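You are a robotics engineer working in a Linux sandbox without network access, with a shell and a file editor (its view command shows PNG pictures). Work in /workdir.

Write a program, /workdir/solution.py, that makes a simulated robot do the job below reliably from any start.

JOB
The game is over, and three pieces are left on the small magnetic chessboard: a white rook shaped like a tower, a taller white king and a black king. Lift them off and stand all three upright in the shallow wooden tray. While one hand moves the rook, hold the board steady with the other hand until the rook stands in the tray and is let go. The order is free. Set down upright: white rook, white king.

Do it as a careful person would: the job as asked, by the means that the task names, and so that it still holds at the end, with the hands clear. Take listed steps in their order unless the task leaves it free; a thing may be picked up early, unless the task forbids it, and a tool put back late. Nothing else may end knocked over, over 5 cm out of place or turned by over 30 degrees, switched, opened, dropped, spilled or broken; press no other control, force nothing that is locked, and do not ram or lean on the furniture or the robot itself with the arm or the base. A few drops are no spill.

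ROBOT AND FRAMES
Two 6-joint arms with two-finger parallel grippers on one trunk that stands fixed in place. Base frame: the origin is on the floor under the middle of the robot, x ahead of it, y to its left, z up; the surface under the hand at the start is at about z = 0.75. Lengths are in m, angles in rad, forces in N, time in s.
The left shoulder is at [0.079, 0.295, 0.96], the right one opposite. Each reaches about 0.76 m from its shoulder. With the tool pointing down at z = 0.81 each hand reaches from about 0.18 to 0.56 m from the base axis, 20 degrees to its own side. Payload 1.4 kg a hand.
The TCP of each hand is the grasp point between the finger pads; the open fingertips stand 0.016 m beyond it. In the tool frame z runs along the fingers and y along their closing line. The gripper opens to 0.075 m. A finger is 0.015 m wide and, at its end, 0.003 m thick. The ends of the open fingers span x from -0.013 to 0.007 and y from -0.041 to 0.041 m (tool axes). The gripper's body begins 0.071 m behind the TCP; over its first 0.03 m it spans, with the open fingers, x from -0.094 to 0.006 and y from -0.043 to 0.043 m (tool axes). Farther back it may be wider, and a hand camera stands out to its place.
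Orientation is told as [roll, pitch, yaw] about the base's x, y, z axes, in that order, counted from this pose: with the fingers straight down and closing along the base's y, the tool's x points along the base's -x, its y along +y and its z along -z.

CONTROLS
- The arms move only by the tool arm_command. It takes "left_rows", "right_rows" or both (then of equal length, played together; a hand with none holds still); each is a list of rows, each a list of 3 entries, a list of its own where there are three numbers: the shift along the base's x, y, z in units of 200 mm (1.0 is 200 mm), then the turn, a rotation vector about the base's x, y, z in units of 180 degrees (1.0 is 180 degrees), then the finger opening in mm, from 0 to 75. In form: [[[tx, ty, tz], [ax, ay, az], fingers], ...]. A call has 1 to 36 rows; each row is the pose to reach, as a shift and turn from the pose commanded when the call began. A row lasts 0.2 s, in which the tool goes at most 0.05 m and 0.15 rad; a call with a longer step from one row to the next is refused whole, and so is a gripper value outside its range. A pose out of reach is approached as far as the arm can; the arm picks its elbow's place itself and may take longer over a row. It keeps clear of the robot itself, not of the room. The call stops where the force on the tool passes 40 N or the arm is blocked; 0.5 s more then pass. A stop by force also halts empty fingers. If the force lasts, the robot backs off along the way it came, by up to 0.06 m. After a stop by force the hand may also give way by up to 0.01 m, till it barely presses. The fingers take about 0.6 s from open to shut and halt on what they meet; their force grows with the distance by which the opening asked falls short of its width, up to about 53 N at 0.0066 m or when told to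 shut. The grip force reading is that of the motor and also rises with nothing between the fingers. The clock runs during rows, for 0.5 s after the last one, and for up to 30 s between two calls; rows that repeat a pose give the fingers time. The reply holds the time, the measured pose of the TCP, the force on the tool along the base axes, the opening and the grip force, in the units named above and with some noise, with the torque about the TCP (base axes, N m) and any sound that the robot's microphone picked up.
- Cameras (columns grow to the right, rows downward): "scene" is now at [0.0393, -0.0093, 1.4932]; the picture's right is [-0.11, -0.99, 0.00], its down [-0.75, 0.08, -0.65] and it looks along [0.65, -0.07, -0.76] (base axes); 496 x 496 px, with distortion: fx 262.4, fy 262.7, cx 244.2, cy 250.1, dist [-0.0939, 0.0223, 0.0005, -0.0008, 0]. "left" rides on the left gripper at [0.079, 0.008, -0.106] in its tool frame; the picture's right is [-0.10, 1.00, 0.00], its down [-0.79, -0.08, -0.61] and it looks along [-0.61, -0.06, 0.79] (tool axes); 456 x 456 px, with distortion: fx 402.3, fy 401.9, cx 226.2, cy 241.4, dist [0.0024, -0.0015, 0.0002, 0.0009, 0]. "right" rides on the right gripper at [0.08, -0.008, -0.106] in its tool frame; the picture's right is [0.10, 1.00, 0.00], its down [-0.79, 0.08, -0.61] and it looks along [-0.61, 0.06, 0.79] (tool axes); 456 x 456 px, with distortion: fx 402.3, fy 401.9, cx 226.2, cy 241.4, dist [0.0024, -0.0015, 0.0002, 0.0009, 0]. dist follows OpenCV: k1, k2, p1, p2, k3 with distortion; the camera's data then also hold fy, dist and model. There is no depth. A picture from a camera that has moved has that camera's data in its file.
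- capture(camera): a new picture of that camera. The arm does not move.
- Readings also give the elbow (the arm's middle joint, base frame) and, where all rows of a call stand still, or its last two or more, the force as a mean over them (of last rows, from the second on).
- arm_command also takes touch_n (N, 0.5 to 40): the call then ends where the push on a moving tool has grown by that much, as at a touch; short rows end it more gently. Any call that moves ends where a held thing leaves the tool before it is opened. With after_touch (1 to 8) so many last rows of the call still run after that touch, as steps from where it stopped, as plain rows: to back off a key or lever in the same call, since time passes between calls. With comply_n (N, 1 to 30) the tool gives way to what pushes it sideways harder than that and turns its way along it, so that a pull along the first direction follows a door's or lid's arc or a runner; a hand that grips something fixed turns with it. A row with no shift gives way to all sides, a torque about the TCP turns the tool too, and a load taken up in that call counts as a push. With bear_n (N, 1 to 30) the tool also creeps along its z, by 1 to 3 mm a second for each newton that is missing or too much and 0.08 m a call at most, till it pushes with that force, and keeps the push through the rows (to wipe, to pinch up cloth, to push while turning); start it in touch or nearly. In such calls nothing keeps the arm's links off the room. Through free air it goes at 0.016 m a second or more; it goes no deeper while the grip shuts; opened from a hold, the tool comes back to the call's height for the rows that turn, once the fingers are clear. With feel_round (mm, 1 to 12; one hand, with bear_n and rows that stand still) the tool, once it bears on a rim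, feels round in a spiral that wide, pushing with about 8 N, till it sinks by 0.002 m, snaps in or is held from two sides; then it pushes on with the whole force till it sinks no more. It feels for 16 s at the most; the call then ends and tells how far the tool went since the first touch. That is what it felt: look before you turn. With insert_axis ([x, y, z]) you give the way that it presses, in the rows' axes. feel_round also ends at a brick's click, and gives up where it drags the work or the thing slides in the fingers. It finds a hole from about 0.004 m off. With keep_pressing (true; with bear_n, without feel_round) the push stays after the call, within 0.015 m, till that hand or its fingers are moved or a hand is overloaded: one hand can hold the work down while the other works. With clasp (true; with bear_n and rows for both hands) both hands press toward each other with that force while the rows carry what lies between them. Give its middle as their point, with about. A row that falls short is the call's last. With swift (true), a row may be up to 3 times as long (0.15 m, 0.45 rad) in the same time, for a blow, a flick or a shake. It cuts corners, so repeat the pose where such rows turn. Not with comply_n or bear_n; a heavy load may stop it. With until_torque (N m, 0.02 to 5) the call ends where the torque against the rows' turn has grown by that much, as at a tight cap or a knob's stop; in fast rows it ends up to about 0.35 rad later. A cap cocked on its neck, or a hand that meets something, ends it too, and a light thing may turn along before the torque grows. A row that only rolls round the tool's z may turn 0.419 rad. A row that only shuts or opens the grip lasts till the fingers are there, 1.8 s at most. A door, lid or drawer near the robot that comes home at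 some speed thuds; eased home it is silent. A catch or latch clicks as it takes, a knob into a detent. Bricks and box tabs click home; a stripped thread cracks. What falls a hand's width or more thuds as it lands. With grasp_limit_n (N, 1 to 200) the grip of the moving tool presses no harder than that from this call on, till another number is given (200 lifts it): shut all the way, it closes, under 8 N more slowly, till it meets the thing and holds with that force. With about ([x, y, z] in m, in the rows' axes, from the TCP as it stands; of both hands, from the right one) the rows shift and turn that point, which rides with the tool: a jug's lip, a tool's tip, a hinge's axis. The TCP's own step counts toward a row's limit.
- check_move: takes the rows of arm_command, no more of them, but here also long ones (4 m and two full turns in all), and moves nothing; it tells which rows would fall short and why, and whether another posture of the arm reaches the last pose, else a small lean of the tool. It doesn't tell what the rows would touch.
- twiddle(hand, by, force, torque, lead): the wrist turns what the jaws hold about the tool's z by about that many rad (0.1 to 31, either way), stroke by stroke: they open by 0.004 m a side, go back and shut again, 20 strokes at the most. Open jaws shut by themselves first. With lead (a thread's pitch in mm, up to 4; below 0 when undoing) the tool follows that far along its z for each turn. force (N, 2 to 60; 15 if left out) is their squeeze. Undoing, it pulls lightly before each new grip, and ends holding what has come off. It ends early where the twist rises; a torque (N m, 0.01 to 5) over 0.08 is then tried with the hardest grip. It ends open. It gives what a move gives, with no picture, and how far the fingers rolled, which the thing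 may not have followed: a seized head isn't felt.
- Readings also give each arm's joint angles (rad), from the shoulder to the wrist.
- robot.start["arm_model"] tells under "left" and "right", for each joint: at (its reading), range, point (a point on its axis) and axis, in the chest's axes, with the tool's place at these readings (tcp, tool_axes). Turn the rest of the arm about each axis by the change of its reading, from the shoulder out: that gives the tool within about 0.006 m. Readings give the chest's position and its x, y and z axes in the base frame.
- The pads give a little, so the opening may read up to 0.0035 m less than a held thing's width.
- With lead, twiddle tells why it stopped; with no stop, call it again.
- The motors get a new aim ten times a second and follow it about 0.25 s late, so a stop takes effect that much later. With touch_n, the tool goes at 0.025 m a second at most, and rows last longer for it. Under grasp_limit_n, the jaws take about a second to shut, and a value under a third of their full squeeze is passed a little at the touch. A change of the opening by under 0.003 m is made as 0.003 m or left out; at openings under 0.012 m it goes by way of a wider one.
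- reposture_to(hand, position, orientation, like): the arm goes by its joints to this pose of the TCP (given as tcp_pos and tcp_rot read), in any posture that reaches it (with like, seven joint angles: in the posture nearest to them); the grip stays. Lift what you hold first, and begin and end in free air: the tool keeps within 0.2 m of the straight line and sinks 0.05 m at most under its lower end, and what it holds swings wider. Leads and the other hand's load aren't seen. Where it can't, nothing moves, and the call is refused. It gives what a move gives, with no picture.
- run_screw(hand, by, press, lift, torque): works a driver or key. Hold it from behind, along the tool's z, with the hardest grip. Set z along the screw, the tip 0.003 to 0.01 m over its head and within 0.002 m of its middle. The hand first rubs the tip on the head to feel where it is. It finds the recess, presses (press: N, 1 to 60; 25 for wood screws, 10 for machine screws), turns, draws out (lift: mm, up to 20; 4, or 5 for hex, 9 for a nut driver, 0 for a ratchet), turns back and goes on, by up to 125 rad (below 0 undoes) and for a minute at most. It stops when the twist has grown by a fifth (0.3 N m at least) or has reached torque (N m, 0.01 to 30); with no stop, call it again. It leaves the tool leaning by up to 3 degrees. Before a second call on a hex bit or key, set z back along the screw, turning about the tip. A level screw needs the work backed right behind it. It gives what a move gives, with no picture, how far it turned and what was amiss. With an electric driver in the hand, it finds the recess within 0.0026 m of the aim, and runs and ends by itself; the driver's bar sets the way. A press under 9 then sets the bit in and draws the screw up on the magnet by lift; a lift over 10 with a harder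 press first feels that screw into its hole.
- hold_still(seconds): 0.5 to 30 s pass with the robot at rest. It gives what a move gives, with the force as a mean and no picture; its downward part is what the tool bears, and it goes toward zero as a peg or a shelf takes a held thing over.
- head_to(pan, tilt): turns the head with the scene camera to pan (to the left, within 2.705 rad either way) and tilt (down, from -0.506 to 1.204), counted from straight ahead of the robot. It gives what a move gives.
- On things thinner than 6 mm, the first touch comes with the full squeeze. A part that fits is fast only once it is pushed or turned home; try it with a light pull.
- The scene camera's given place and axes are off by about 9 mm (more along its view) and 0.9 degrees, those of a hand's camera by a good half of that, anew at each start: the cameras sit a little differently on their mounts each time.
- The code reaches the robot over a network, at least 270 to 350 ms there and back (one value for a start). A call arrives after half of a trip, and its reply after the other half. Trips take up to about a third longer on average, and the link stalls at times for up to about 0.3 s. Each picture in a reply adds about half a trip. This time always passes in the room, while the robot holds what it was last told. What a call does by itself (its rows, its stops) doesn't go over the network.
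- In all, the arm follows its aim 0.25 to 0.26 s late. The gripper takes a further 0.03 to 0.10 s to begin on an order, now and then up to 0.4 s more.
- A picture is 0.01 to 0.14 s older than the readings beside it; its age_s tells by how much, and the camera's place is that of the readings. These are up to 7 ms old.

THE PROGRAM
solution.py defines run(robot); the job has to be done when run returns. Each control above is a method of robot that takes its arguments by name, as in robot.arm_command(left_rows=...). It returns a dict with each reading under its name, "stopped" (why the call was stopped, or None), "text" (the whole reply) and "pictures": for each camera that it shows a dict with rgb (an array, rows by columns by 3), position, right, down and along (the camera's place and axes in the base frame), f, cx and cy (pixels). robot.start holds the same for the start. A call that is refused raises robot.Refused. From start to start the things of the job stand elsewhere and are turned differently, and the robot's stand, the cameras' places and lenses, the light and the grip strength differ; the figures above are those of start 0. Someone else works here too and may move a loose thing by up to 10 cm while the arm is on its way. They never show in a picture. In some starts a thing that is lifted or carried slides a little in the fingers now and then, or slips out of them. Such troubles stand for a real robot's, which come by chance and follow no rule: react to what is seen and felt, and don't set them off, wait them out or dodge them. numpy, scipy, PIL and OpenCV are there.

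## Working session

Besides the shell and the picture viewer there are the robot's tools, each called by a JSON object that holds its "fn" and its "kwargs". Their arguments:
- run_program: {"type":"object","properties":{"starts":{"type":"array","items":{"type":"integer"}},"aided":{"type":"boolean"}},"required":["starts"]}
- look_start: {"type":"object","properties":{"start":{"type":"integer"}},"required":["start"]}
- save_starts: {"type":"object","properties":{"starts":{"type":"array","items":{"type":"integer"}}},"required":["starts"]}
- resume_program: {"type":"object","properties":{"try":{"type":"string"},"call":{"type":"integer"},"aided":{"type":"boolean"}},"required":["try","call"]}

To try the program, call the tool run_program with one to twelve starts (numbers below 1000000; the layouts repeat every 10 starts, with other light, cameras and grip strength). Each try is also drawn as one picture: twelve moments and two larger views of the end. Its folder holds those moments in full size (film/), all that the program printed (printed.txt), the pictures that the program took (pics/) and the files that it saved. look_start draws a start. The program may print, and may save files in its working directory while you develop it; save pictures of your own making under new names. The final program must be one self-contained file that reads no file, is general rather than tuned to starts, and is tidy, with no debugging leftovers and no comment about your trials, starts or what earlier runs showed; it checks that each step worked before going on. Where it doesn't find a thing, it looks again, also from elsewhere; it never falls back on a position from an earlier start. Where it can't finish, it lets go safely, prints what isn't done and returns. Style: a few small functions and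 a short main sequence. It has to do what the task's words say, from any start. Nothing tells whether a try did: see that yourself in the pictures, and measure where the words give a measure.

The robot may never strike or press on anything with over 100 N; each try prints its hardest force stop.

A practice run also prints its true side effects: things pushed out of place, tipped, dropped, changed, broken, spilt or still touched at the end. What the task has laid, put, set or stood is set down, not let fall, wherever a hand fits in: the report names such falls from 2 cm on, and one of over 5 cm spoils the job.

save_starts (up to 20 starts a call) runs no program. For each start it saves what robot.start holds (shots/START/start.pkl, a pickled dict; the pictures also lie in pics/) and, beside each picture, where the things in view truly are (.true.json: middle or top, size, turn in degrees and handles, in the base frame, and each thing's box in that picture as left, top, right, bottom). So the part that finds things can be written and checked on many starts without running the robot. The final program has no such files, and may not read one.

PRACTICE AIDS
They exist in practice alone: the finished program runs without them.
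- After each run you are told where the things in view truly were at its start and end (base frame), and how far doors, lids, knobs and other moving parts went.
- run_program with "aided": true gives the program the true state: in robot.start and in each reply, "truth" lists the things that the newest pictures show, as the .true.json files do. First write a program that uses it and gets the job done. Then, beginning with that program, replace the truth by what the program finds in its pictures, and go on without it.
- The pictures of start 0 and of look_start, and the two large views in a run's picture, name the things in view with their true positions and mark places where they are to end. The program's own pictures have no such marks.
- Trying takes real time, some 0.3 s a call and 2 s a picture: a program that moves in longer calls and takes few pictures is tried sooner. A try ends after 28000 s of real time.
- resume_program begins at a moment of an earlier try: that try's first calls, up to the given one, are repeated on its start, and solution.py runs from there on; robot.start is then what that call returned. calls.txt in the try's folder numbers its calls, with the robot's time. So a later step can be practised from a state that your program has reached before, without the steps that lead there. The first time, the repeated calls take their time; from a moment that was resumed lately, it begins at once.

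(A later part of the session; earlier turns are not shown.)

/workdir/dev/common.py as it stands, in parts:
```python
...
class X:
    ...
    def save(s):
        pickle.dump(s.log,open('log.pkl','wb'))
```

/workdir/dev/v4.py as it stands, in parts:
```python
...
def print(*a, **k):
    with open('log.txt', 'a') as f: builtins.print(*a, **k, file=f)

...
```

```bash
cd /workdir; cat runs/040_start533/printed.txt; sed -n 66,100p runs/040_start533/calls.txt | tr '\n' ';'; echo; ls runs/040_start533/pics | tr '\n' ' '; ls runs/040_start533/film; grep -h "carton" -A8 shots/*2/pics/*scene*.true.json 2>/dev/null | head -40; ls shots | tr '\n' ' '
```

```text
white king: stopped in row 1 (left hand): the force on the tool passed its limit at 40 N (the readings are from after the stop); the commanded pose is now the measured one
All three pieces stand in the tray.
66 161.9 s capture;67 165.8 s arm_command;68 168.9 s arm_command;69 171.0 s arm_command;70 173.1 s arm_command;71 174.7 s arm_command;72 178.2 s arm_command;73 178.6 s capture;74 185.9 s arm_command;75 191.7 s arm_command;76 192.1 s capture;77 196.2 s arm_command;78 196.5 s capture;79 199.7 s arm_command;80 201.5 s arm_command;81 203.2 s arm_command;82 206.7 s arm_command;83 212.7 s arm_command;84 214.0 s head_to;85 214.4 s capture;86 221.6 s arm_command;87 221.9 s capture;88 224.3 s arm_command;89 224.6 s capture;90 229.5 s arm_command;91 234.8 s arm_command;92 235.2 s capture;93 238.0 s arm_command;94 238.3 s capture;95 243.7 s arm_command;96 250.0 s arm_command;97 250.4 s capture;98 254.5 s arm_command;99 254.8 s capture;100 258.1 s arm_command;
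000_left.json 000_left.png 000_right.json 000_right.png 000_scene.json 000_scene.png 005_scene.json 005_scene.png 006_left.json 006_left.png 009_left.json 009_left.png 012_left.json 012_left.png 014_left.json 014_left.png 017_right.json 017_right.png 019_right.json 019_right.png 022_right.json 022_right.png 024_right.json 024_right.png 029_left.json 029_left.png 031_left.json 031_left.png 036_left.json 036_left.png 039_right.json 039_right.png 041_right.json 041_right.png 051_right.json 051_right.png 054_right.json 054_right.png 056_right.json 056_right.png 065_right.json 065_right.png 072_right.json 072_right.png 075_right.json 075_right.png 084_right.json 084_right.png 086_right.json 086_right.png 095_right.json 095_right.png 099_left.json 099_left.png 102_left.json 102_left.png 110_scene.json 110_scene.png 112_left.json 112_left.png 114_left.json 114_left.png 118_right.json 118_right.png 120_right.json 120_right.png 124_left.json 124_left.png 126_left.json 126_left.png 133_left.json 133_left.png 136_left.json 136_left.png 144_left.json 144_left.png 147_left.json 147_left.png 00_0s.png
01_14s.png
02_39s.png
03_61s.png
04_87s.png
05_106s.png
06_139s.png
07_166s.png
08_196s.png
09_230s.png
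10_276s.png
11_311s.png
{"time_s": 0.0, "things": [{"name": "white rook", "centre": [0.596, -0.004, 0.77], "size": [0.012, 0.012, 0.018], "yaw": -98.0, "tilt": 0, "foot_top_z": [0.761, 0.779]}, {"name": "folding chessboard", "centre": [0.616, 0.05, 0.755], "size": [0.139, 0.067, 0.011], "yaw": -90.0, "tilt": 0, "foot_top_z": [0.75, 0.761], "box": [247, 203, 281, 222]}, {"name": "piece tray", "top": [0.49, 0.021, 0.754], "size": [0.102, 0.057], "yaw": -36.0}, {"name": "black king", "centre": [0.642, -0.004, 0.773], "size": [0.012, 0.012, 0.024], "yaw": -90.0, "tilt": 0, "foot_top_z": [0.761, 0.785]}, {"name": "white king", "centre": [0.642, 0.027, 0.773], "size": [0.012, 0.012, 0.024], "yaw": -90.0, "tilt": 0, "foot_top_z": [0.761, 0.785]}, {"name": "wooden piece tray", "centre": [0.49, 0.021, 0.757], "size": [0.11, 0.065, 0.014], "yaw": -36.0, "tilt": 0, "foot_top_z": [0.75, 0.764], "box": [251, 226, 280, 251]}, {"name": "carton lid", "centre": [0.698, 0.374, 0.833], "handles": [[0.58, 0.261, 0.834]], "moves": "turns", "axis": [-1.0, 0.0, 0.0], "pivot": [0.65, 0.504, 0.833], "now": -0.0, "shut_open": [0.0, 150.0], "box": [152, 166, 226, 205]}, {"name": "far chessboard half", "centre": [0.685, 0.05, 0.758], "moves": "turns", "axis": [0.0, 1.0, 0.0], "pivot": [0.65, 0.05, 0.75], "now": -0.0, "shut_open": [180.0, 0.0], "box": [250, 192, 283, 209]}, {"name": "white serial lead", "centre": [0.637, -0.228, 0.755], "corners": [[0.682, -0.171, 0.766], [0.682, -0.171, 0.766], [0.612, -0.295, 0.755], [0.612, -0.295, 0.755]], "top_z": 0.766}, {"name": "white carton", "centre": [0.698, 0.381, 0.791], "size": [0.249, 0.347, 0.083], "yaw": -90.0, "tilt": 0, "foot_top_z": [0.75, 0.833], "box": [153, 158, 233, 222]}, {"name": "chess clock", "centre": [0.545, -0.37, 0.773], "size": [0.144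, 0.07, 0.046], "yaw": -90.0, "tilt": 0, "foot_top_z": [0.75, 0.796], "box": [344, 232, 381, 258]}, {"name": "grey serial plug", "centre": [0.706, -0.148, 0.766], "size": [0.032, 0.015, 0.066], "yaw": -47.0, "tilt": 90, "foot_top_z": [0.75, 0.781]}, {"name": "beige serial lead", "centre": [0.708, -0.184, 0.754], "corners": [[0.738, -0.092, 0.761], [0.703, -0.107, 0.755], [0.722, -0.295, 0.76], [0.722, -0.295, 0.76]], "top_z": 0.761}]}
--
{"time_s": 0.0, "things": [{"name": "folding chessboard", "centre": [0.616, 0.05, 0.755], "size": [0.139, 0.067, 0.011], "yaw": -90.0, "tilt": 0, "foot_top_z": [0.75, 0.761], "box": [220, 254, 260, 273]}, {"name": "piece tray", "top": [0.49, 0.021, 0.754], "size": [0.102, 0.057], "yaw": -36.0}, {"name": "white king", "centre": [0.642, 0.027, 0.773], "size": [0.012, 0.012, 0.024], "yaw": -90.0, "tilt": 0, "foot_top_z": [0.761, 0.785]}, {"name": "wooden piece tray", "centre": [0.49, 0.021, 0.757], "size": [0.11, 0.065, 0.014], "yaw": -36.0, "tilt": 0, "foot_top_z": [0.75, 0.764], "box": [228, 278, 262, 311]}, {"name": "clock lever", "centre": [0.558, -0.37, 0.8], "handles": [[0.558, -0.323, 0.807], [0.558, -0.418, 0.801]], "moves": "turns", "axis": [1.0, 0.0, 0.0], "pivot": [0.558, -0.37, 0.797], "now": 3.5, "shut_open": [-4.0, 4.0], "box": [346, 272, 382, 282]}, {"name": "chess clock", "centre": [0.545, -0.37, 0.773], "size": [0.144, 0.07, 0.046], "yaw": -90.0, "tilt": 0, "foot_top_z": [0.75, 0.796], "box": [341, 271, 386, 299]}, {"name": "white serial lead", "centre": [0.637, -0.228, 0.755], "corners": [[0.682, -0.171, 0.766], [0.682, -0.171, 0.766], [0.612, -0.295, 0.755], [0.612, -0.295, 0.755]], "top_z": 0.766}, {"name": "far chessboard half", "centre": [0.685, 0.05, 0.758], "moves": "turns", "axis": [0.0, 1.0, 0.0], "pivot": [0.65, 0.05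, 0.75], "now": -0.0, "shut_open": [180.0, 0.0], "box": [222, 241, 260, 257]}, {"name": "grey serial plug", "centre": [0.706, -0.148, 0.766], "size": [0.032, 0.015, 0.066], "yaw": -47.0, "tilt": 90, "foot_top_z": [0.75, 0.781], "box": [285, 238, 301, 253]}, {"name": "beige serial lead", "centre": [0.708, -0.184, 0.754], "corners": [[0.738, -0.092, 0.761], [0.703, -0.107, 0.755], [0.722, -0.295, 0.76], [0.722, -0.295, 0.76]], "top_z": 0.761, "box": [279, 240, 312, 253]}, {"name": "yellow gender changer", "centre": [0.737, -0.12, 0.766], "size": [0.032, 0.013, 0.012], "yaw": -47.0, "tilt": 90, "foot_top_z": [0.751, 0.781]}, {"name": "carton lid", "centre": [0.699, 0.374, 0.833], "handles": [[0.58, 0.26, 0.834]], "moves": "turns", "axis": [-1.0, 0.0, 0.0], "pivot": [0.65, 0.504, 0.833], "now": -0.0, "shut_open": [0.0, 150.0], "box": [112, 195, 175, 265]}, {"name": "thin wire offcut", "centre": [0.74, -0.036, 0.75], "corners": [[0.776, -0.013, 0.75], [0.752, -0.011, 0.75], [0.729, -0.065, 0.75], [0.736, -0.082, 0.75]], "top_z": 0.75}, {"name": "white carton", "centre": [0.699, 0.38, 0.791], "size": [0.249, 0.347, 0.083], "yaw": -90.0, "tilt": 0, "foot_top_z": [0.75, 0.833], "box": [105, 261, 163, 279]}, {"name": "beige serial plug", "centre": [0.761, -0.092, 0.761], "size": [0.032, 0.015, 0.046], "yaw": -90.0, "tilt": 90, "foot_top_z": [0.753, 0.769], "box": [275, 230, 283, 241]}, {"name": "serial link tester", "centre": [0.712, -0.349, 0.763], "size": [0.108, 0.072, 0.027], "yaw": -90.0, "tilt": 0, "foot_top_z": [0.75, 0.777], "box": [340, 250, 361, 260]}]}
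--
{"time_s": 0.0, "things": [{"name": "white rook", "centre": [0.596, -0.004, 0.77], "size": [0.012, 0.012, 0.018], "yaw": -98.0, "tilt": 0, "foot_top_z": [0.761, 0.779]}, {"name": "folding chessboard", "centre": [0.616, 0.05, 0.755], "size": [0.139, 0.067, 0.011], "yaw": -90.0, "tilt": 0, "foot_top_z": [0.75, 0.761], "box": [203, 279, 241, 296]}, {"name": "piece tray", "top": [0.49, 0.021, 0.754], "size": [0.102, 0.057], "yaw": -36.0}, {"name": "black king", "centre": [0.642, -0.004, 0.773], "size": [0.012, 0.012, 0.024], "yaw": -90.0, "tilt": 0, "foot_top_z": [0.761, 0.785]}, {"name": "wooden piece tray", "centre": [0.49, 0.021, 0.757], "size": [0.11, 0.065, 0.014], "yaw": -36.0, "tilt": 0, "foot_top_z": [0.75, 0.764], "box": [214, 301, 247, 335]}, {"name": "carton lid", "centre": [0.699, 0.374, 0.833], "handles": [[0.58, 0.26, 0.834]], "moves": "turns", "axis": [-1.0, 0.0, 0.0], "pivot": [0.65, 0.504, 0.833], "now": -0.0, "shut_open": [0.0, 150.0], "box": [81, 229, 172, 300]}, {"name": "clock start and pause key", "centre": [0.515, -0.352, 0.767], "handles": [[0.513, -0.352, 0.767]], "moves": "slides", "axis": [0.87, 0.0, -0.5], "now": -0.0, "shut_open": [0.0, 0.002]}, {"name": "far chessboard half", "centre": [0.685, 0.05, 0.758], "moves": "turns", "axis": [0.0, 1.0, 0.0], "pivot": [0.65, 0.05, 0.75], "now": -0.0, "shut_open": [180.0, 0.0], "box": [204, 265, 241, 281]}, {"name": "white carton", "centre": [0.699, 0.38, 0.791], "size": [0.249, 0.347, 0.083], "yaw": -90.0, "tilt": 0, "foot_top_z": [0.75, 0.833], "box": [81, 228, 176, 315]}, {"name": "clock plus one minute key", "centre": [0.515, -0.376, 0.767], "handles": [[0.513, -0.376, 0.767]], "moves": "slides", "axis": [0.87, 0.0, -0.5], "now": -0.0, "shut_open": [0.0, 0.002]}, {"name": "clock lever", "centre": [0.558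, -0.37, 0.8], "handles": [[0.558, -0.323, 0.807], [0.558, -0.418, 0.801]], "moves": "turns", "axis": [1.0, 0.0, 0.0], "pivot": [0.558, -0.37, 0.797], "now": 3.5, "shut_open": [-4.0, 4.0], "box": [328, 285, 359, 292]}, {"name": "chess clock", "centre": [0.545, -0.37, 0.773], "size": [0.144, 0.07, 0.046], "yaw": -90.0, "tilt": 0, "foot_top_z": [0.75, 0.796], "box": [330, 284, 363, 308]}, {"name": "white serial lead", "centre": [0.637, -0.228, 0.755], "corners": [[0.682, -0.171, 0.766], [0.682, -0.171, 0.766], [0.612, -0.295, 0.755], [0.612, -0.295, 0.755]], "top_z": 0.766}]}
--
{"time_s": 0.0, "things": [{"name": "folding chessboard", "centre": [0.616, 0.05, 0.755], "size": [0.139, 0.067, 0.011], "yaw": -90.0, "tilt": 0, "foot_top_z": [0.75, 0.761], "box": [216, 189, 251, 204]}, {"name": "piece tray", "top": [0.49, 0.021, 0.754], "size": [0.102, 0.057], "yaw": -36.0}, {"name": "wooden piece tray", "centre": [0.49, 0.021, 0.757], "size": [0.11, 0.065, 0.014], "yaw": -36.0, "tilt": 0, "foot_top_z": [0.75, 0.764], "box": [225, 209, 253, 236]}, {"name": "clock start and pause key", "centre": [0.515, -0.352, 0.767], "handles": [[0.513, -0.352, 0.767]], "moves": "slides", "axis": [0.87, 0.0, -0.5], "now": -0.0, "shut_open": [0.0, 0.002]}, {"name": "clock lever", "centre": [0.558, -0.37, 0.8], "handles": [[0.558, -0.323, 0.807], [0.558, -0.418, 0.801]], "moves": "turns", "axis": [1.0, 0.0, 0.0], "pivot": [0.558, -0.37, 0.797], "now": 3.5, "shut_open": [-4.0, 4.0], "box": [328, 201, 354, 209]}, {"name": "chess clock", "centre": [0.545, -0.37, 0.773], "size": [0.144, 0.07, 0.046], "yaw": -90.0, "tilt": 0, "foot_top_z": [0.75, 0.796], "box": [329, 201, 356, 222]}, {"name": "white serial lead", "centre": [0.637, -0.228, 0.755], "corners": [[0.682, -0.171, 0.766], [0.682, -0.171, 0.766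], [0.612, -0.295, 0.755], [0.612, -0.295, 0.755]], "top_z": 0.766}, {"name": "beige serial lead", "centre": [0.708, -0.184, 0.754], "corners": [[0.738, -0.092, 0.761], [0.703, -0.107, 0.755], [0.722, -0.295, 0.76], [0.722, -0.295, 0.76]], "top_z": 0.761, "box": [267, 175, 304, 186]}, {"name": "grey serial plug", "centre": [0.706, -0.148, 0.766], "size": [0.032, 0.015, 0.066], "yaw": -47.0, "tilt": 90, "foot_top_z": [0.75, 0.781], "box": [272, 173, 285, 185]}, {"name": "carton lid", "centre": [0.699, 0.374, 0.833], "handles": [[0.58, 0.26, 0.834]], "moves": "turns", "axis": [-1.0, 0.0, 0.0], "pivot": [0.65, 0.504, 0.833], "now": -0.0, "shut_open": [0.0, 150.0], "box": [113, 140, 190, 202]}, {"name": "far chessboard half", "centre": [0.685, 0.05, 0.758], "moves": "turns", "axis": [0.0, 1.0, 0.0], "pivot": [0.65, 0.05, 0.75], "now": -0.0, "shut_open": [180.0, 0.0], "box": [218, 177, 250, 191]}, {"name": "yellow gender changer", "centre": [0.737, -0.12, 0.766], "size": [0.032, 0.013, 0.012], "yaw": -47.0, "tilt": 90, "foot_top_z": [0.751, 0.781]}, {"name": "white carton", "centre": [0.699, 0.38, 0.791], "size": [0.249, 0.347, 0.083], "yaw": -90.0, "tilt": 0, "foot_top_z": [0.75, 0.833], "box": [113, 141, 194, 214]}, {"name": "serial link tester", "centre": [0.712, -0.349, 0.763], "size": [0.108, 0.072, 0.027], "yaw": -90.0, "tilt": 0, "foot_top_z": [0.75, 0.777], "box": [327, 181, 339, 190]}, {"name": "thin wire offcut", "centre": [0.74, -0.036, 0.75], "corners": [[0.776, -0.013, 0.75], [0.752, -0.011, 0.75], [0.729, -0.065, 0.75], [0.736, -0.082, 0.75]], "top_z": 0.75}]}
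--
{"time_s": 0.0, "things": [{"name": "white rook", "centre": [0.596, -0.004, 0.77], "size": [0.012, 0.012, 0.018], "yaw": -98.0, "tilt": 0, "foot_top_z": [0.761, 0.779]}, {"name": "folding chessboard", "centre": [0.616, 0.05, 0.755], "size": [0.139, 0.067, 0.011], "yaw": -90.0, "tilt": 0, "foot_top_z": [0.75, 0.761], "box": [278, 183, 320, 210]}, {"name": "piece tray", "top": [0.49, 0.021, 0.754], "size": [0.102, 0.057], "yaw": -36.0}, {"name": "black king", "centre": [0.642, -0.004, 0.773], "size": [0.012, 0.012, 0.024], "yaw": -90.0, "tilt": 0, "foot_top_z": [0.761, 0.785]}, {"name": "white king", "centre": [0.642, 0.027, 0.773], "size": [0.012, 0.012, 0.024], "yaw": -90.0, "tilt": 0, "foot_top_z": [0.761, 0.785]}, {"name": "wooden piece tray", "centre": [0.49, 0.021, 0.757], "size": [0.11, 0.065, 0.014], "yaw": -36.0, "tilt": 0, "foot_top_z": [0.75, 0.764], "box": [279, 212, 316, 241]}, {"name": "clock lever", "centre": [0.558, -0.37, 0.8], "handles": [[0.558, -0.323, 0.807], [0.558, -0.418, 0.801]], "moves": "turns", "axis": [1.0, 0.0, 0.0], "pivot": [0.558, -0.37, 0.797], "now": 3.5, "shut_open": [-4.0, 4.0], "box": [404, 232, 440, 252]}, {"name": "white serial lead", "centre": [0.637, -0.228, 0.755], "corners": [[0.682, -0.171, 0.766], [0.682, -0.171, 0.766], [0.612, -0.295, 0.755], [0.612, -0.295, 0.755]], "top_z": 0.766}, {"name": "chess clock", "centre": [0.545, -0.37, 0.773], "size": [0.144, 0.07, 0.046], "yaw": -90.0, "tilt": 0, "foot_top_z": [0.75, 0.796], "box": [393, 234, 442, 269]}, {"name": "grey serial plug", "centre": [0.706, -0.148, 0.766], "size": [0.032, 0.015, 0.066], "yaw": -47.0, "tilt": 90, "foot_top_z": [0.75, 0.781], "box": [349, 183, 362, 195]}, {"name": "beige serial lead", "centre": [0.708, -0.184, 0.754], "corners": [[0.738, -0.092, 0.761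], [0.703, -0.107, 0.755], [0.722, -0.295, 0.76], [0.722, -0.295, 0.76]], "top_z": 0.761, "box": [343, 183, 354, 198]}, {"name": "far chessboard half", "centre": [0.685, 0.05, 0.758], "moves": "turns", "axis": [0.0, 1.0, 0.0], "pivot": [0.65, 0.05, 0.75], "now": -0.0, "shut_open": [180.0, 0.0], "box": [284, 170, 324, 194]}, {"name": "carton lid", "centre": [0.699, 0.374, 0.833], "handles": [[0.58, 0.26, 0.834]], "moves": "turns", "axis": [-1.0, 0.0, 0.0], "pivot": [0.65, 0.504, 0.833], "now": -0.0, "shut_open": [0.0, 150.0], "box": [171, 142, 233, 179]}, {"name": "yellow gender changer", "centre": [0.737, -0.12, 0.766], "size": [0.032, 0.013, 0.012], "yaw": -47.0, "tilt": 90, "foot_top_z": [0.751, 0.781], "box": [347, 181, 357, 188]}, {"name": "thin wire offcut", "centre": [0.74, -0.036, 0.75], "corners": [[0.776, -0.013, 0.75], [0.752, -0.011, 0.75], [0.729, -0.065, 0.75], [0.736, -0.082, 0.75]], "top_z": 0.75}, {"name": "white carton", "centre": [0.699, 0.38, 0.791], "size": [0.249, 0.347, 0.083], "yaw": -90.0, "tilt": 0, "foot_top_z": [0.75, 0.833], "box": [171, 149, 262, 199]}]}
0 1 10 100 101 102 103 104 105 106 107 108 109 11 110 111 112 113 114 115 116 117 118 119 12 120 121 122 123 124 125 126 127 128 129 13 130 131 132 133 134 135 136 137 138 139 14 140 142 143 146 149 15 150 152 153 156 159 16 160 162 163 166 17 170 172 173 18 180 182 183 19 2 213 27 3 32 34 35 36 37 38 39 4 400 401 402 403 404 405 406 407 408 409 410 411 412 413 414 415 416 417 418 419 420 421 422 423 424 425 426 427 428 429 430 431 432 433 434 435 436 437 438 5 6 7 8 9 
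```

View /workdir/runs/040_start533/film.png

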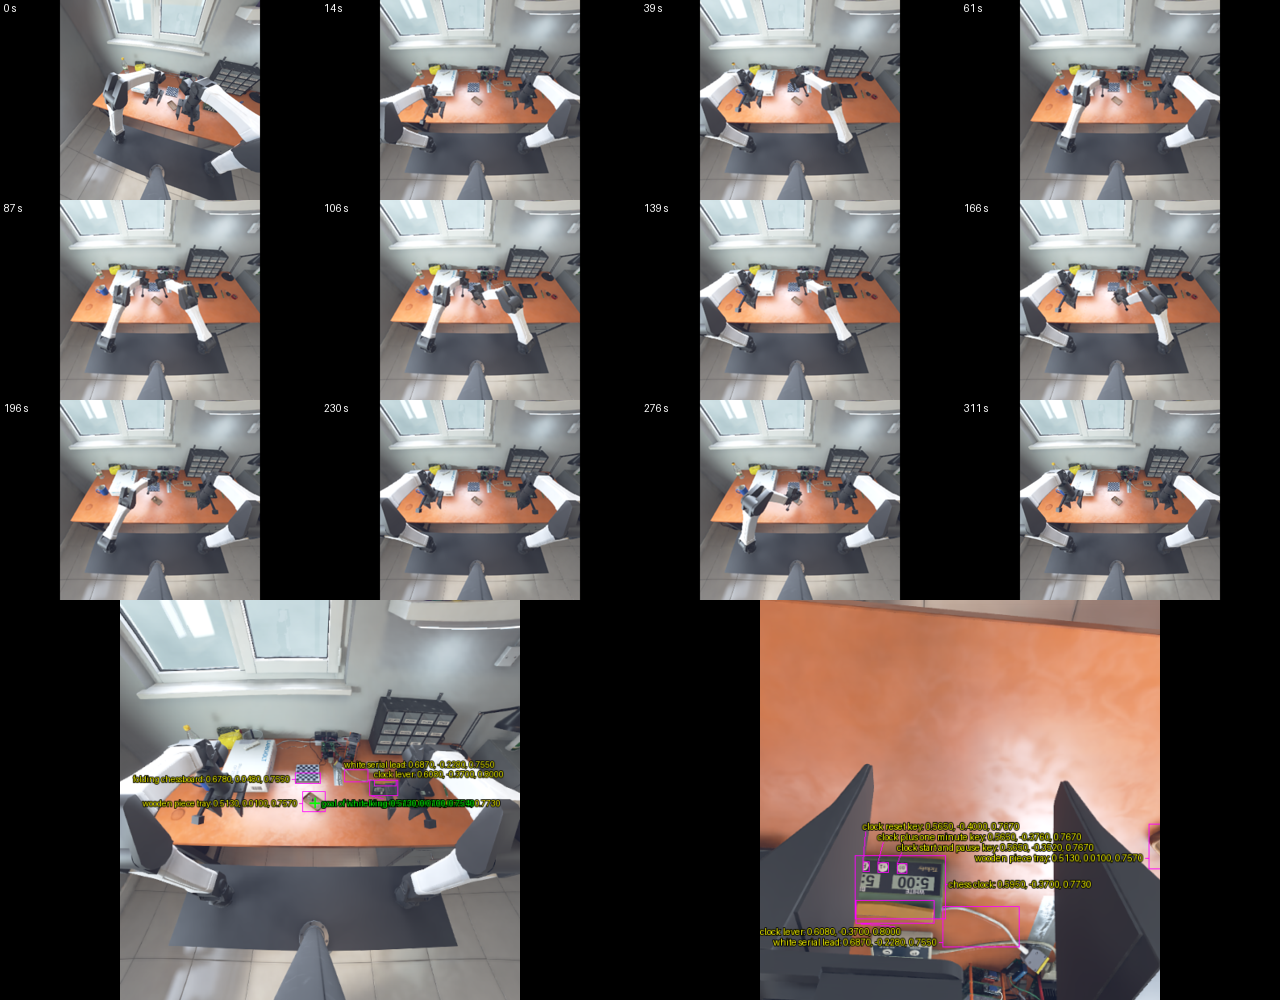

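View /workdir/runs/040_start532/film.png

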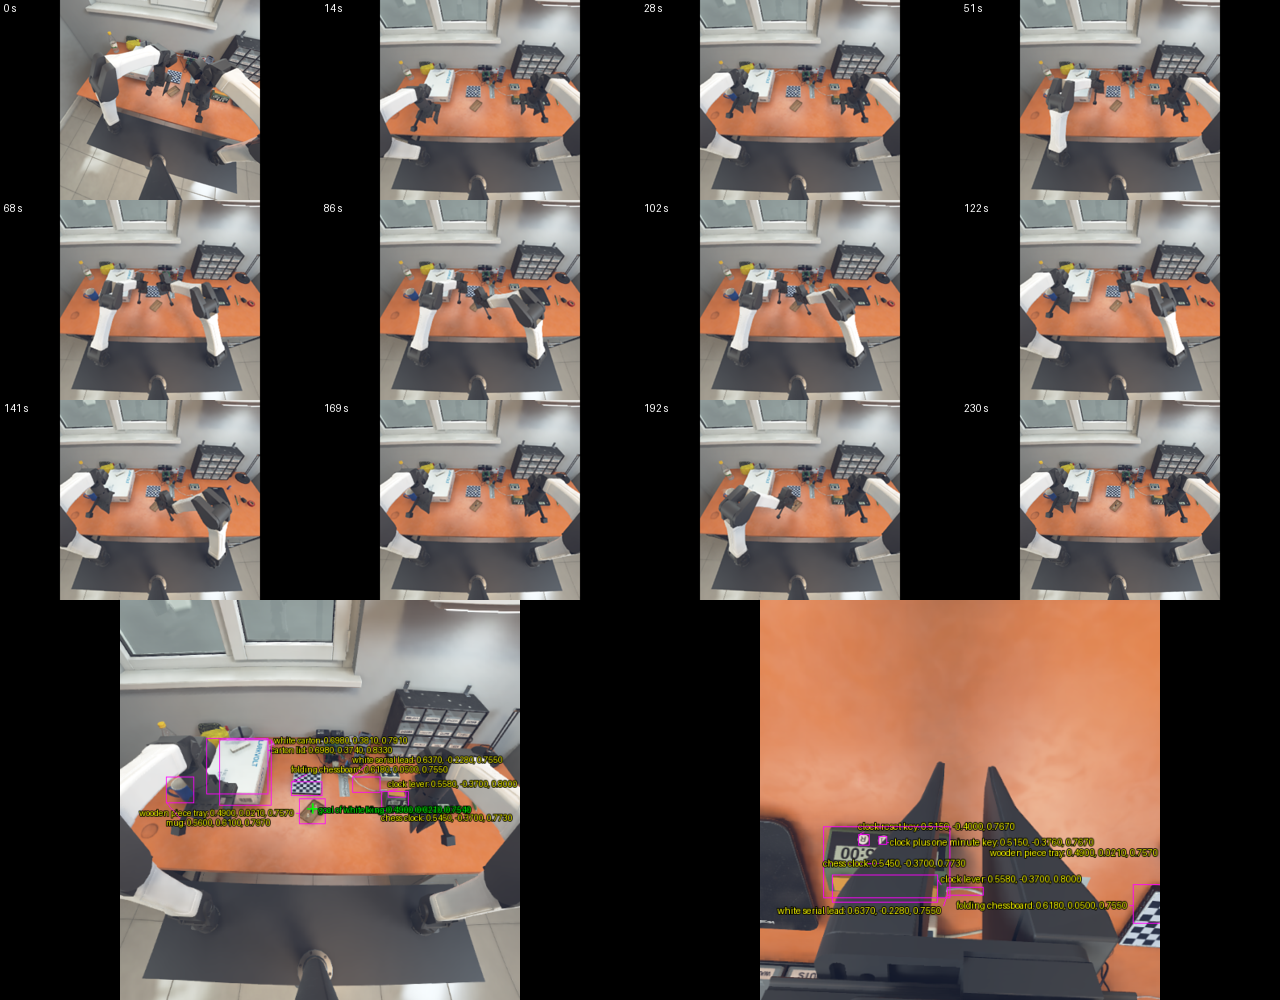

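```bash
cd /workdir; cp solution.py dev/final_040.py; cat > solution.py <<'E'
def run(robot):
    print(robot.start["text"])
    print(robot.capture(camera="left")["text"][:10])
    print(robot.hold_still(seconds=1)["text"])
E
python3 - <<'E'
from PIL import Image
a=[Image.open(f'/workdir/runs/040_start533/pics/{n}_left.png') for n in ('099','102','124','126')]
o=Image.new('RGB',(912,912))
for i,im in enumerate(a): o.paste(im,(456*(i%2),456*(i//2)))
o.save('/workdir/dev/m533.png')
E
```

```text
(no output)
```

{"fn": "resume_program", "kwargs": {"try": "040_start533", "call": 79, "aided": true}}

```text
start 533: the program ran to its end; ended at 202 s after 2 calls; force stops 0; side effects: none; picture: runs/041_start533/film.png
truly, at the start (base frame, m): white rook middle [0.646, -0.004, 0.77], turned -98.0 degrees; folding chessboard middle [0.666, 0.05, 0.755], turned -90.0 degrees; piece tray top [0.513, 0.01, 0.754], turned -131.0 degrees; black king middle [0.692, -0.004, 0.773], turned -90.0 degrees; white king middle [0.692, 0.027, 0.773], turned -90.0 degrees; wooden piece tray middle [0.513, 0.01, 0.757], turned -131.0 degrees; far chessboard half middle [0.735, 0.05, 0.758], turned to -0.0 degrees (shut 180.0, open 0.0)
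truly, at the end (base frame, m): folding chessboard middle [0.676, 0.048, 0.755], turned -89.0 degrees; piece tray top [0.513, 0.01, 0.754], turned -131.0 degrees; white king middle [0.703, 0.025, 0.773], turned -89.0 degrees; far chessboard half middle [0.745, 0.049, 0.758], turned to -0.0 degrees (shut 180.0, open 0.0); round power plug middle [0.829, -0.054, 0.814], turned -90.0 degrees; beige serial plug middle [0.811, -0.092, 0.761], turned -90.0 degrees; 9 volt lead middle [0.864, -0.014, 0.764]; yellow gender changer middle [0.787, -0.12, 0.766], turned -47.0 degrees; wooden piece tray middle [0.513, 0.01, 0.757], turned -131.0 degrees; grey serial plug middle [0.756, -0.148, 0.766], turned -47.0 degrees; controller board stack middle [0.886, -0.073, 0.787], turned -90.0 degrees; green wire middle [0.854, -0.118, 0.807]; beige serial lead middle [0.758, -0.184, 0.754]; relay board middle [0.823, -0.158, 0.758], turned -110.0 degrees; relay supply wire middle [0.871, -0.141, 0.789]; relay ground wire middle [0.875, -0.144, 0.789]
truly, parts that move: far chessboard half turns from 180 (shut) to 0 (open) degrees: -0 at the start, -0 to -0 on the way, -0 at the end; carton lid turns from 0 (shut) to 150 (open) degrees: -0 at the start, -0 to -0 on the way, -0 at the end
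time_s: 199.7
left_tcp_pos: [0.692, 0.0229, 0.7922]
left_tcp_rot: [-0.077, -0.946, -0.328]
left_contact_force: [7.8, -3.2, -0.4]
left_moment: [-0.04, 0.06, 0.0]
left_opening: 0.021
left_finger_force: 0.0
left_joint angles: [0.407, 1.312, 0.0, 0.737, 0.145, 1.557, 0.045]
left_elbow: [0.3131, 0.1911, 1.0269]
right_tcp_pos: [0.303, -0.2988, 0.9722]
right_tcp_rot: [0.003, 0.014, 0.003]
right_contact_force: [-0.6, -0.4, -0.2]
right_moment: [0.02, 0.03, -0.03]
right_opening: 0.0178
right_finger_force: 0.1
right_joint angles: [0.002, 0.072, 0.0, 1.785, 1.3, 1.567, 0.0]
right_elbow: [0.0989, -0.3002, 1.223]
left joints allow a turn about the tool's z of: [2.094, -1.92]
chest position: [0.0001, 0.0001, 0.96]
chest axes: [[1.0, 0.0, 0.0], [0.0, 1.0, 0.0], [0.0, 0.0, 1.0]]
head pan, tilt: [0.0, 0.981]
taken
time_s: 202.1
left_tcp_pos: [0.6919, 0.0229, 0.7918]
left_tcp_rot: [-0.079, -0.946, -0.328]
left_contact_force: [4.9, -2.4, -0.8]
left_mean force: [4.08, -1.66, -0.21]
left_moment: [0.06, 0.06, -0.02]
left_opening: 0.021
left_finger_force: 0.1
left_joint angles: [0.407, 1.312, 0.0, 0.737, 0.145, 1.555, 0.045]
left_elbow: [0.3131, 0.1911, 1.0269]
right_tcp_pos: [0.303, -0.2988, 0.9722]
right_tcp_rot: [0.003, 0.014, 0.003]
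right_contact_force: [-0.9, 0.7, 0.9]
right_mean force: [-0.88, 0.09, 0.11]
right_moment: [-0.01, -0.01, -0.02]
right_opening: 0.0178
right_finger_force: 0.0
right_joint angles: [0.002, 0.072, 0.0, 1.785, 1.3, 1.567, 0.0]
right_elbow: [0.0989, -0.3002, 1.223]
chest position: [0.0001, 0.0001, 0.96]
chest axes: [[1.0, 0.0, 0.0], [0.0, 1.0, 0.0], [0.0, 0.0, 1.0]]
head pan, tilt: [0.0, 0.981]
```

{"fn": "resume_program", "kwargs": {"try": "040_start533", "call": 80, "aided": true}}

```text
start 533: the program ran to its end; ended at 204 s after 2 calls; force stops 1, the hardest at 40 N; side effects: white king is still touched; picture: runs/042_start533/film.png
truly, at the start (base frame, m): white rook middle [0.646, -0.004, 0.77], turned -98.0 degrees; folding chessboard middle [0.666, 0.05, 0.755], turned -90.0 degrees; piece tray top [0.513, 0.01, 0.754], turned -131.0 degrees; black king middle [0.692, -0.004, 0.773], turned -90.0 degrees; white king middle [0.692, 0.027, 0.773], turned -90.0 degrees; wooden piece tray middle [0.513, 0.01, 0.757], turned -131.0 degrees; far chessboard half middle [0.735, 0.05, 0.758], turned to -0.0 degrees (shut 180.0, open 0.0)
truly, at the end (base frame, m): folding chessboard middle [0.678, 0.048, 0.755], turned -89.0 degrees; piece tray top [0.513, 0.01, 0.754], turned -131.0 degrees; white king middle [0.704, 0.025, 0.774], turned -89.0 degrees; far chessboard half middle [0.747, 0.049, 0.758], turned to -0.0 degrees (shut 180.0, open 0.0); round power plug middle [0.829, -0.054, 0.814], turned -90.0 degrees; beige serial plug middle [0.811, -0.092, 0.761], turned -90.0 degrees; 9 volt lead middle [0.864, -0.014, 0.764]; yellow gender changer middle [0.787, -0.12, 0.766], turned -47.0 degrees; grey serial plug middle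 [0.756, -0.148, 0.766], turned -47.0 degrees; wooden piece tray middle [0.513, 0.01, 0.757], turned -131.0 degrees; controller board stack middle [0.886, -0.073, 0.787], turned -90.0 degrees; green wire middle [0.854, -0.118, 0.807]; beige serial lead middle [0.758, -0.184, 0.754]; relay board middle [0.823, -0.158, 0.758], turned -110.0 degrees; relay supply wire middle [0.871, -0.141, 0.789]; relay ground wire middle [0.875, -0.144, 0.789]
truly, parts that move: far chessboard half turns from 180 (shut) to 0 (open) degrees: -0 at the start, -0 to -0 on the way, -0 at the end
time_s: 201.5
left_tcp_pos: [0.6934, 0.0227, 0.7925]
left_tcp_rot: [-0.08, -0.956, -0.327]
left_contact_force: [1.5, -0.6, 0.4]
left_mean force: [2.55, -0.83, 0.28]
left_moment: [0.0, 0.03, 0.02]
left_opening: 0.004
left_finger_force: 3.8
left_joint angles: [0.405, 1.312, 0.0, 0.742, 0.129, 1.555, 0.045]
left_elbow: [0.3129, 0.191, 1.027]
right_tcp_pos: [0.3029, -0.2987, 0.9721]
right_tcp_rot: [0.004, 0.014, 0.003]
right_contact_force: [0.4, 0.3, -0.7]
right_mean force: [-1.21, 0.1, -0.28]
right_moment: [-0.01, -0.02, 0.01]
right_opening: 0.0178
right_finger_force: 0.0
right_joint angles: [0.003, 0.07, 0.0, 1.785, 1.3, 1.567, 0.0]
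right_elbow: [0.099, -0.3, 1.223]
left joints allow a turn about the tool's z of: [2.094, -1.92]
chest position: [0.0001, 0.0001, 0.96]
chest axes: [[1.0, 0.0, 0.0], [0.0, 1.0, 0.0], [0.0, 0.0, 1.0]]
head pan, tilt: [0.0, 0.981]
stops so far: 1, the hardest at 40 N
stopped in row 1 (left hand): the force on the tool passed its limit at 40 N (the readings are from after the stop); the commanded pose is now the measured one
taken
time_s: 203.9
left_tcp_pos: [0.6934, 0.0229, 0.7924]
left_tcp_rot: [-0.08, -0.956, -0.327]
left_contact_force: [1.6, 0.4, -0.1]
left_mean force: [0.58, -0.15, 0.1]
left_moment: [0.03, 0.03, -0.03]
left_opening: 0.004
left_finger_force: 4.8
left_joint angles: [0.405, 1.312, 0.0, 0.742, 0.129, 1.555, 0.045]
left_elbow: [0.3129, 0.191, 1.027]
right_tcp_pos: [0.303, -0.2988, 0.9721]
right_tcp_rot: [0.004, 0.014, 0.003]
right_contact_force: [-0.7, -0.6, -0.2]
right_mean force: [-0.39, 0.08, 0.09]
right_moment: [0.05, -0.02, 0.01]
right_opening: 0.0178
right_finger_force: 0.1
right_joint angles: [0.003, 0.07, 0.0, 1.785, 1.3, 1.567, 0.0]
right_elbow: [0.099, -0.3, 1.223]
chest position: [0.0001, 0.0001, 0.96]
chest axes: [[1.0, 0.0, 0.0], [0.0, 1.0, 0.0], [0.0, 0.0, 1.0]]
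head pan, tilt: [0.0, 0.981]
stops so far: 1, the hardest at 40 N
```

```bash
cd /workdir; cp dev/final_040.py solution.py; cmp solution.py runs/040_start539/solution.py && echo same
```

```text
same
```

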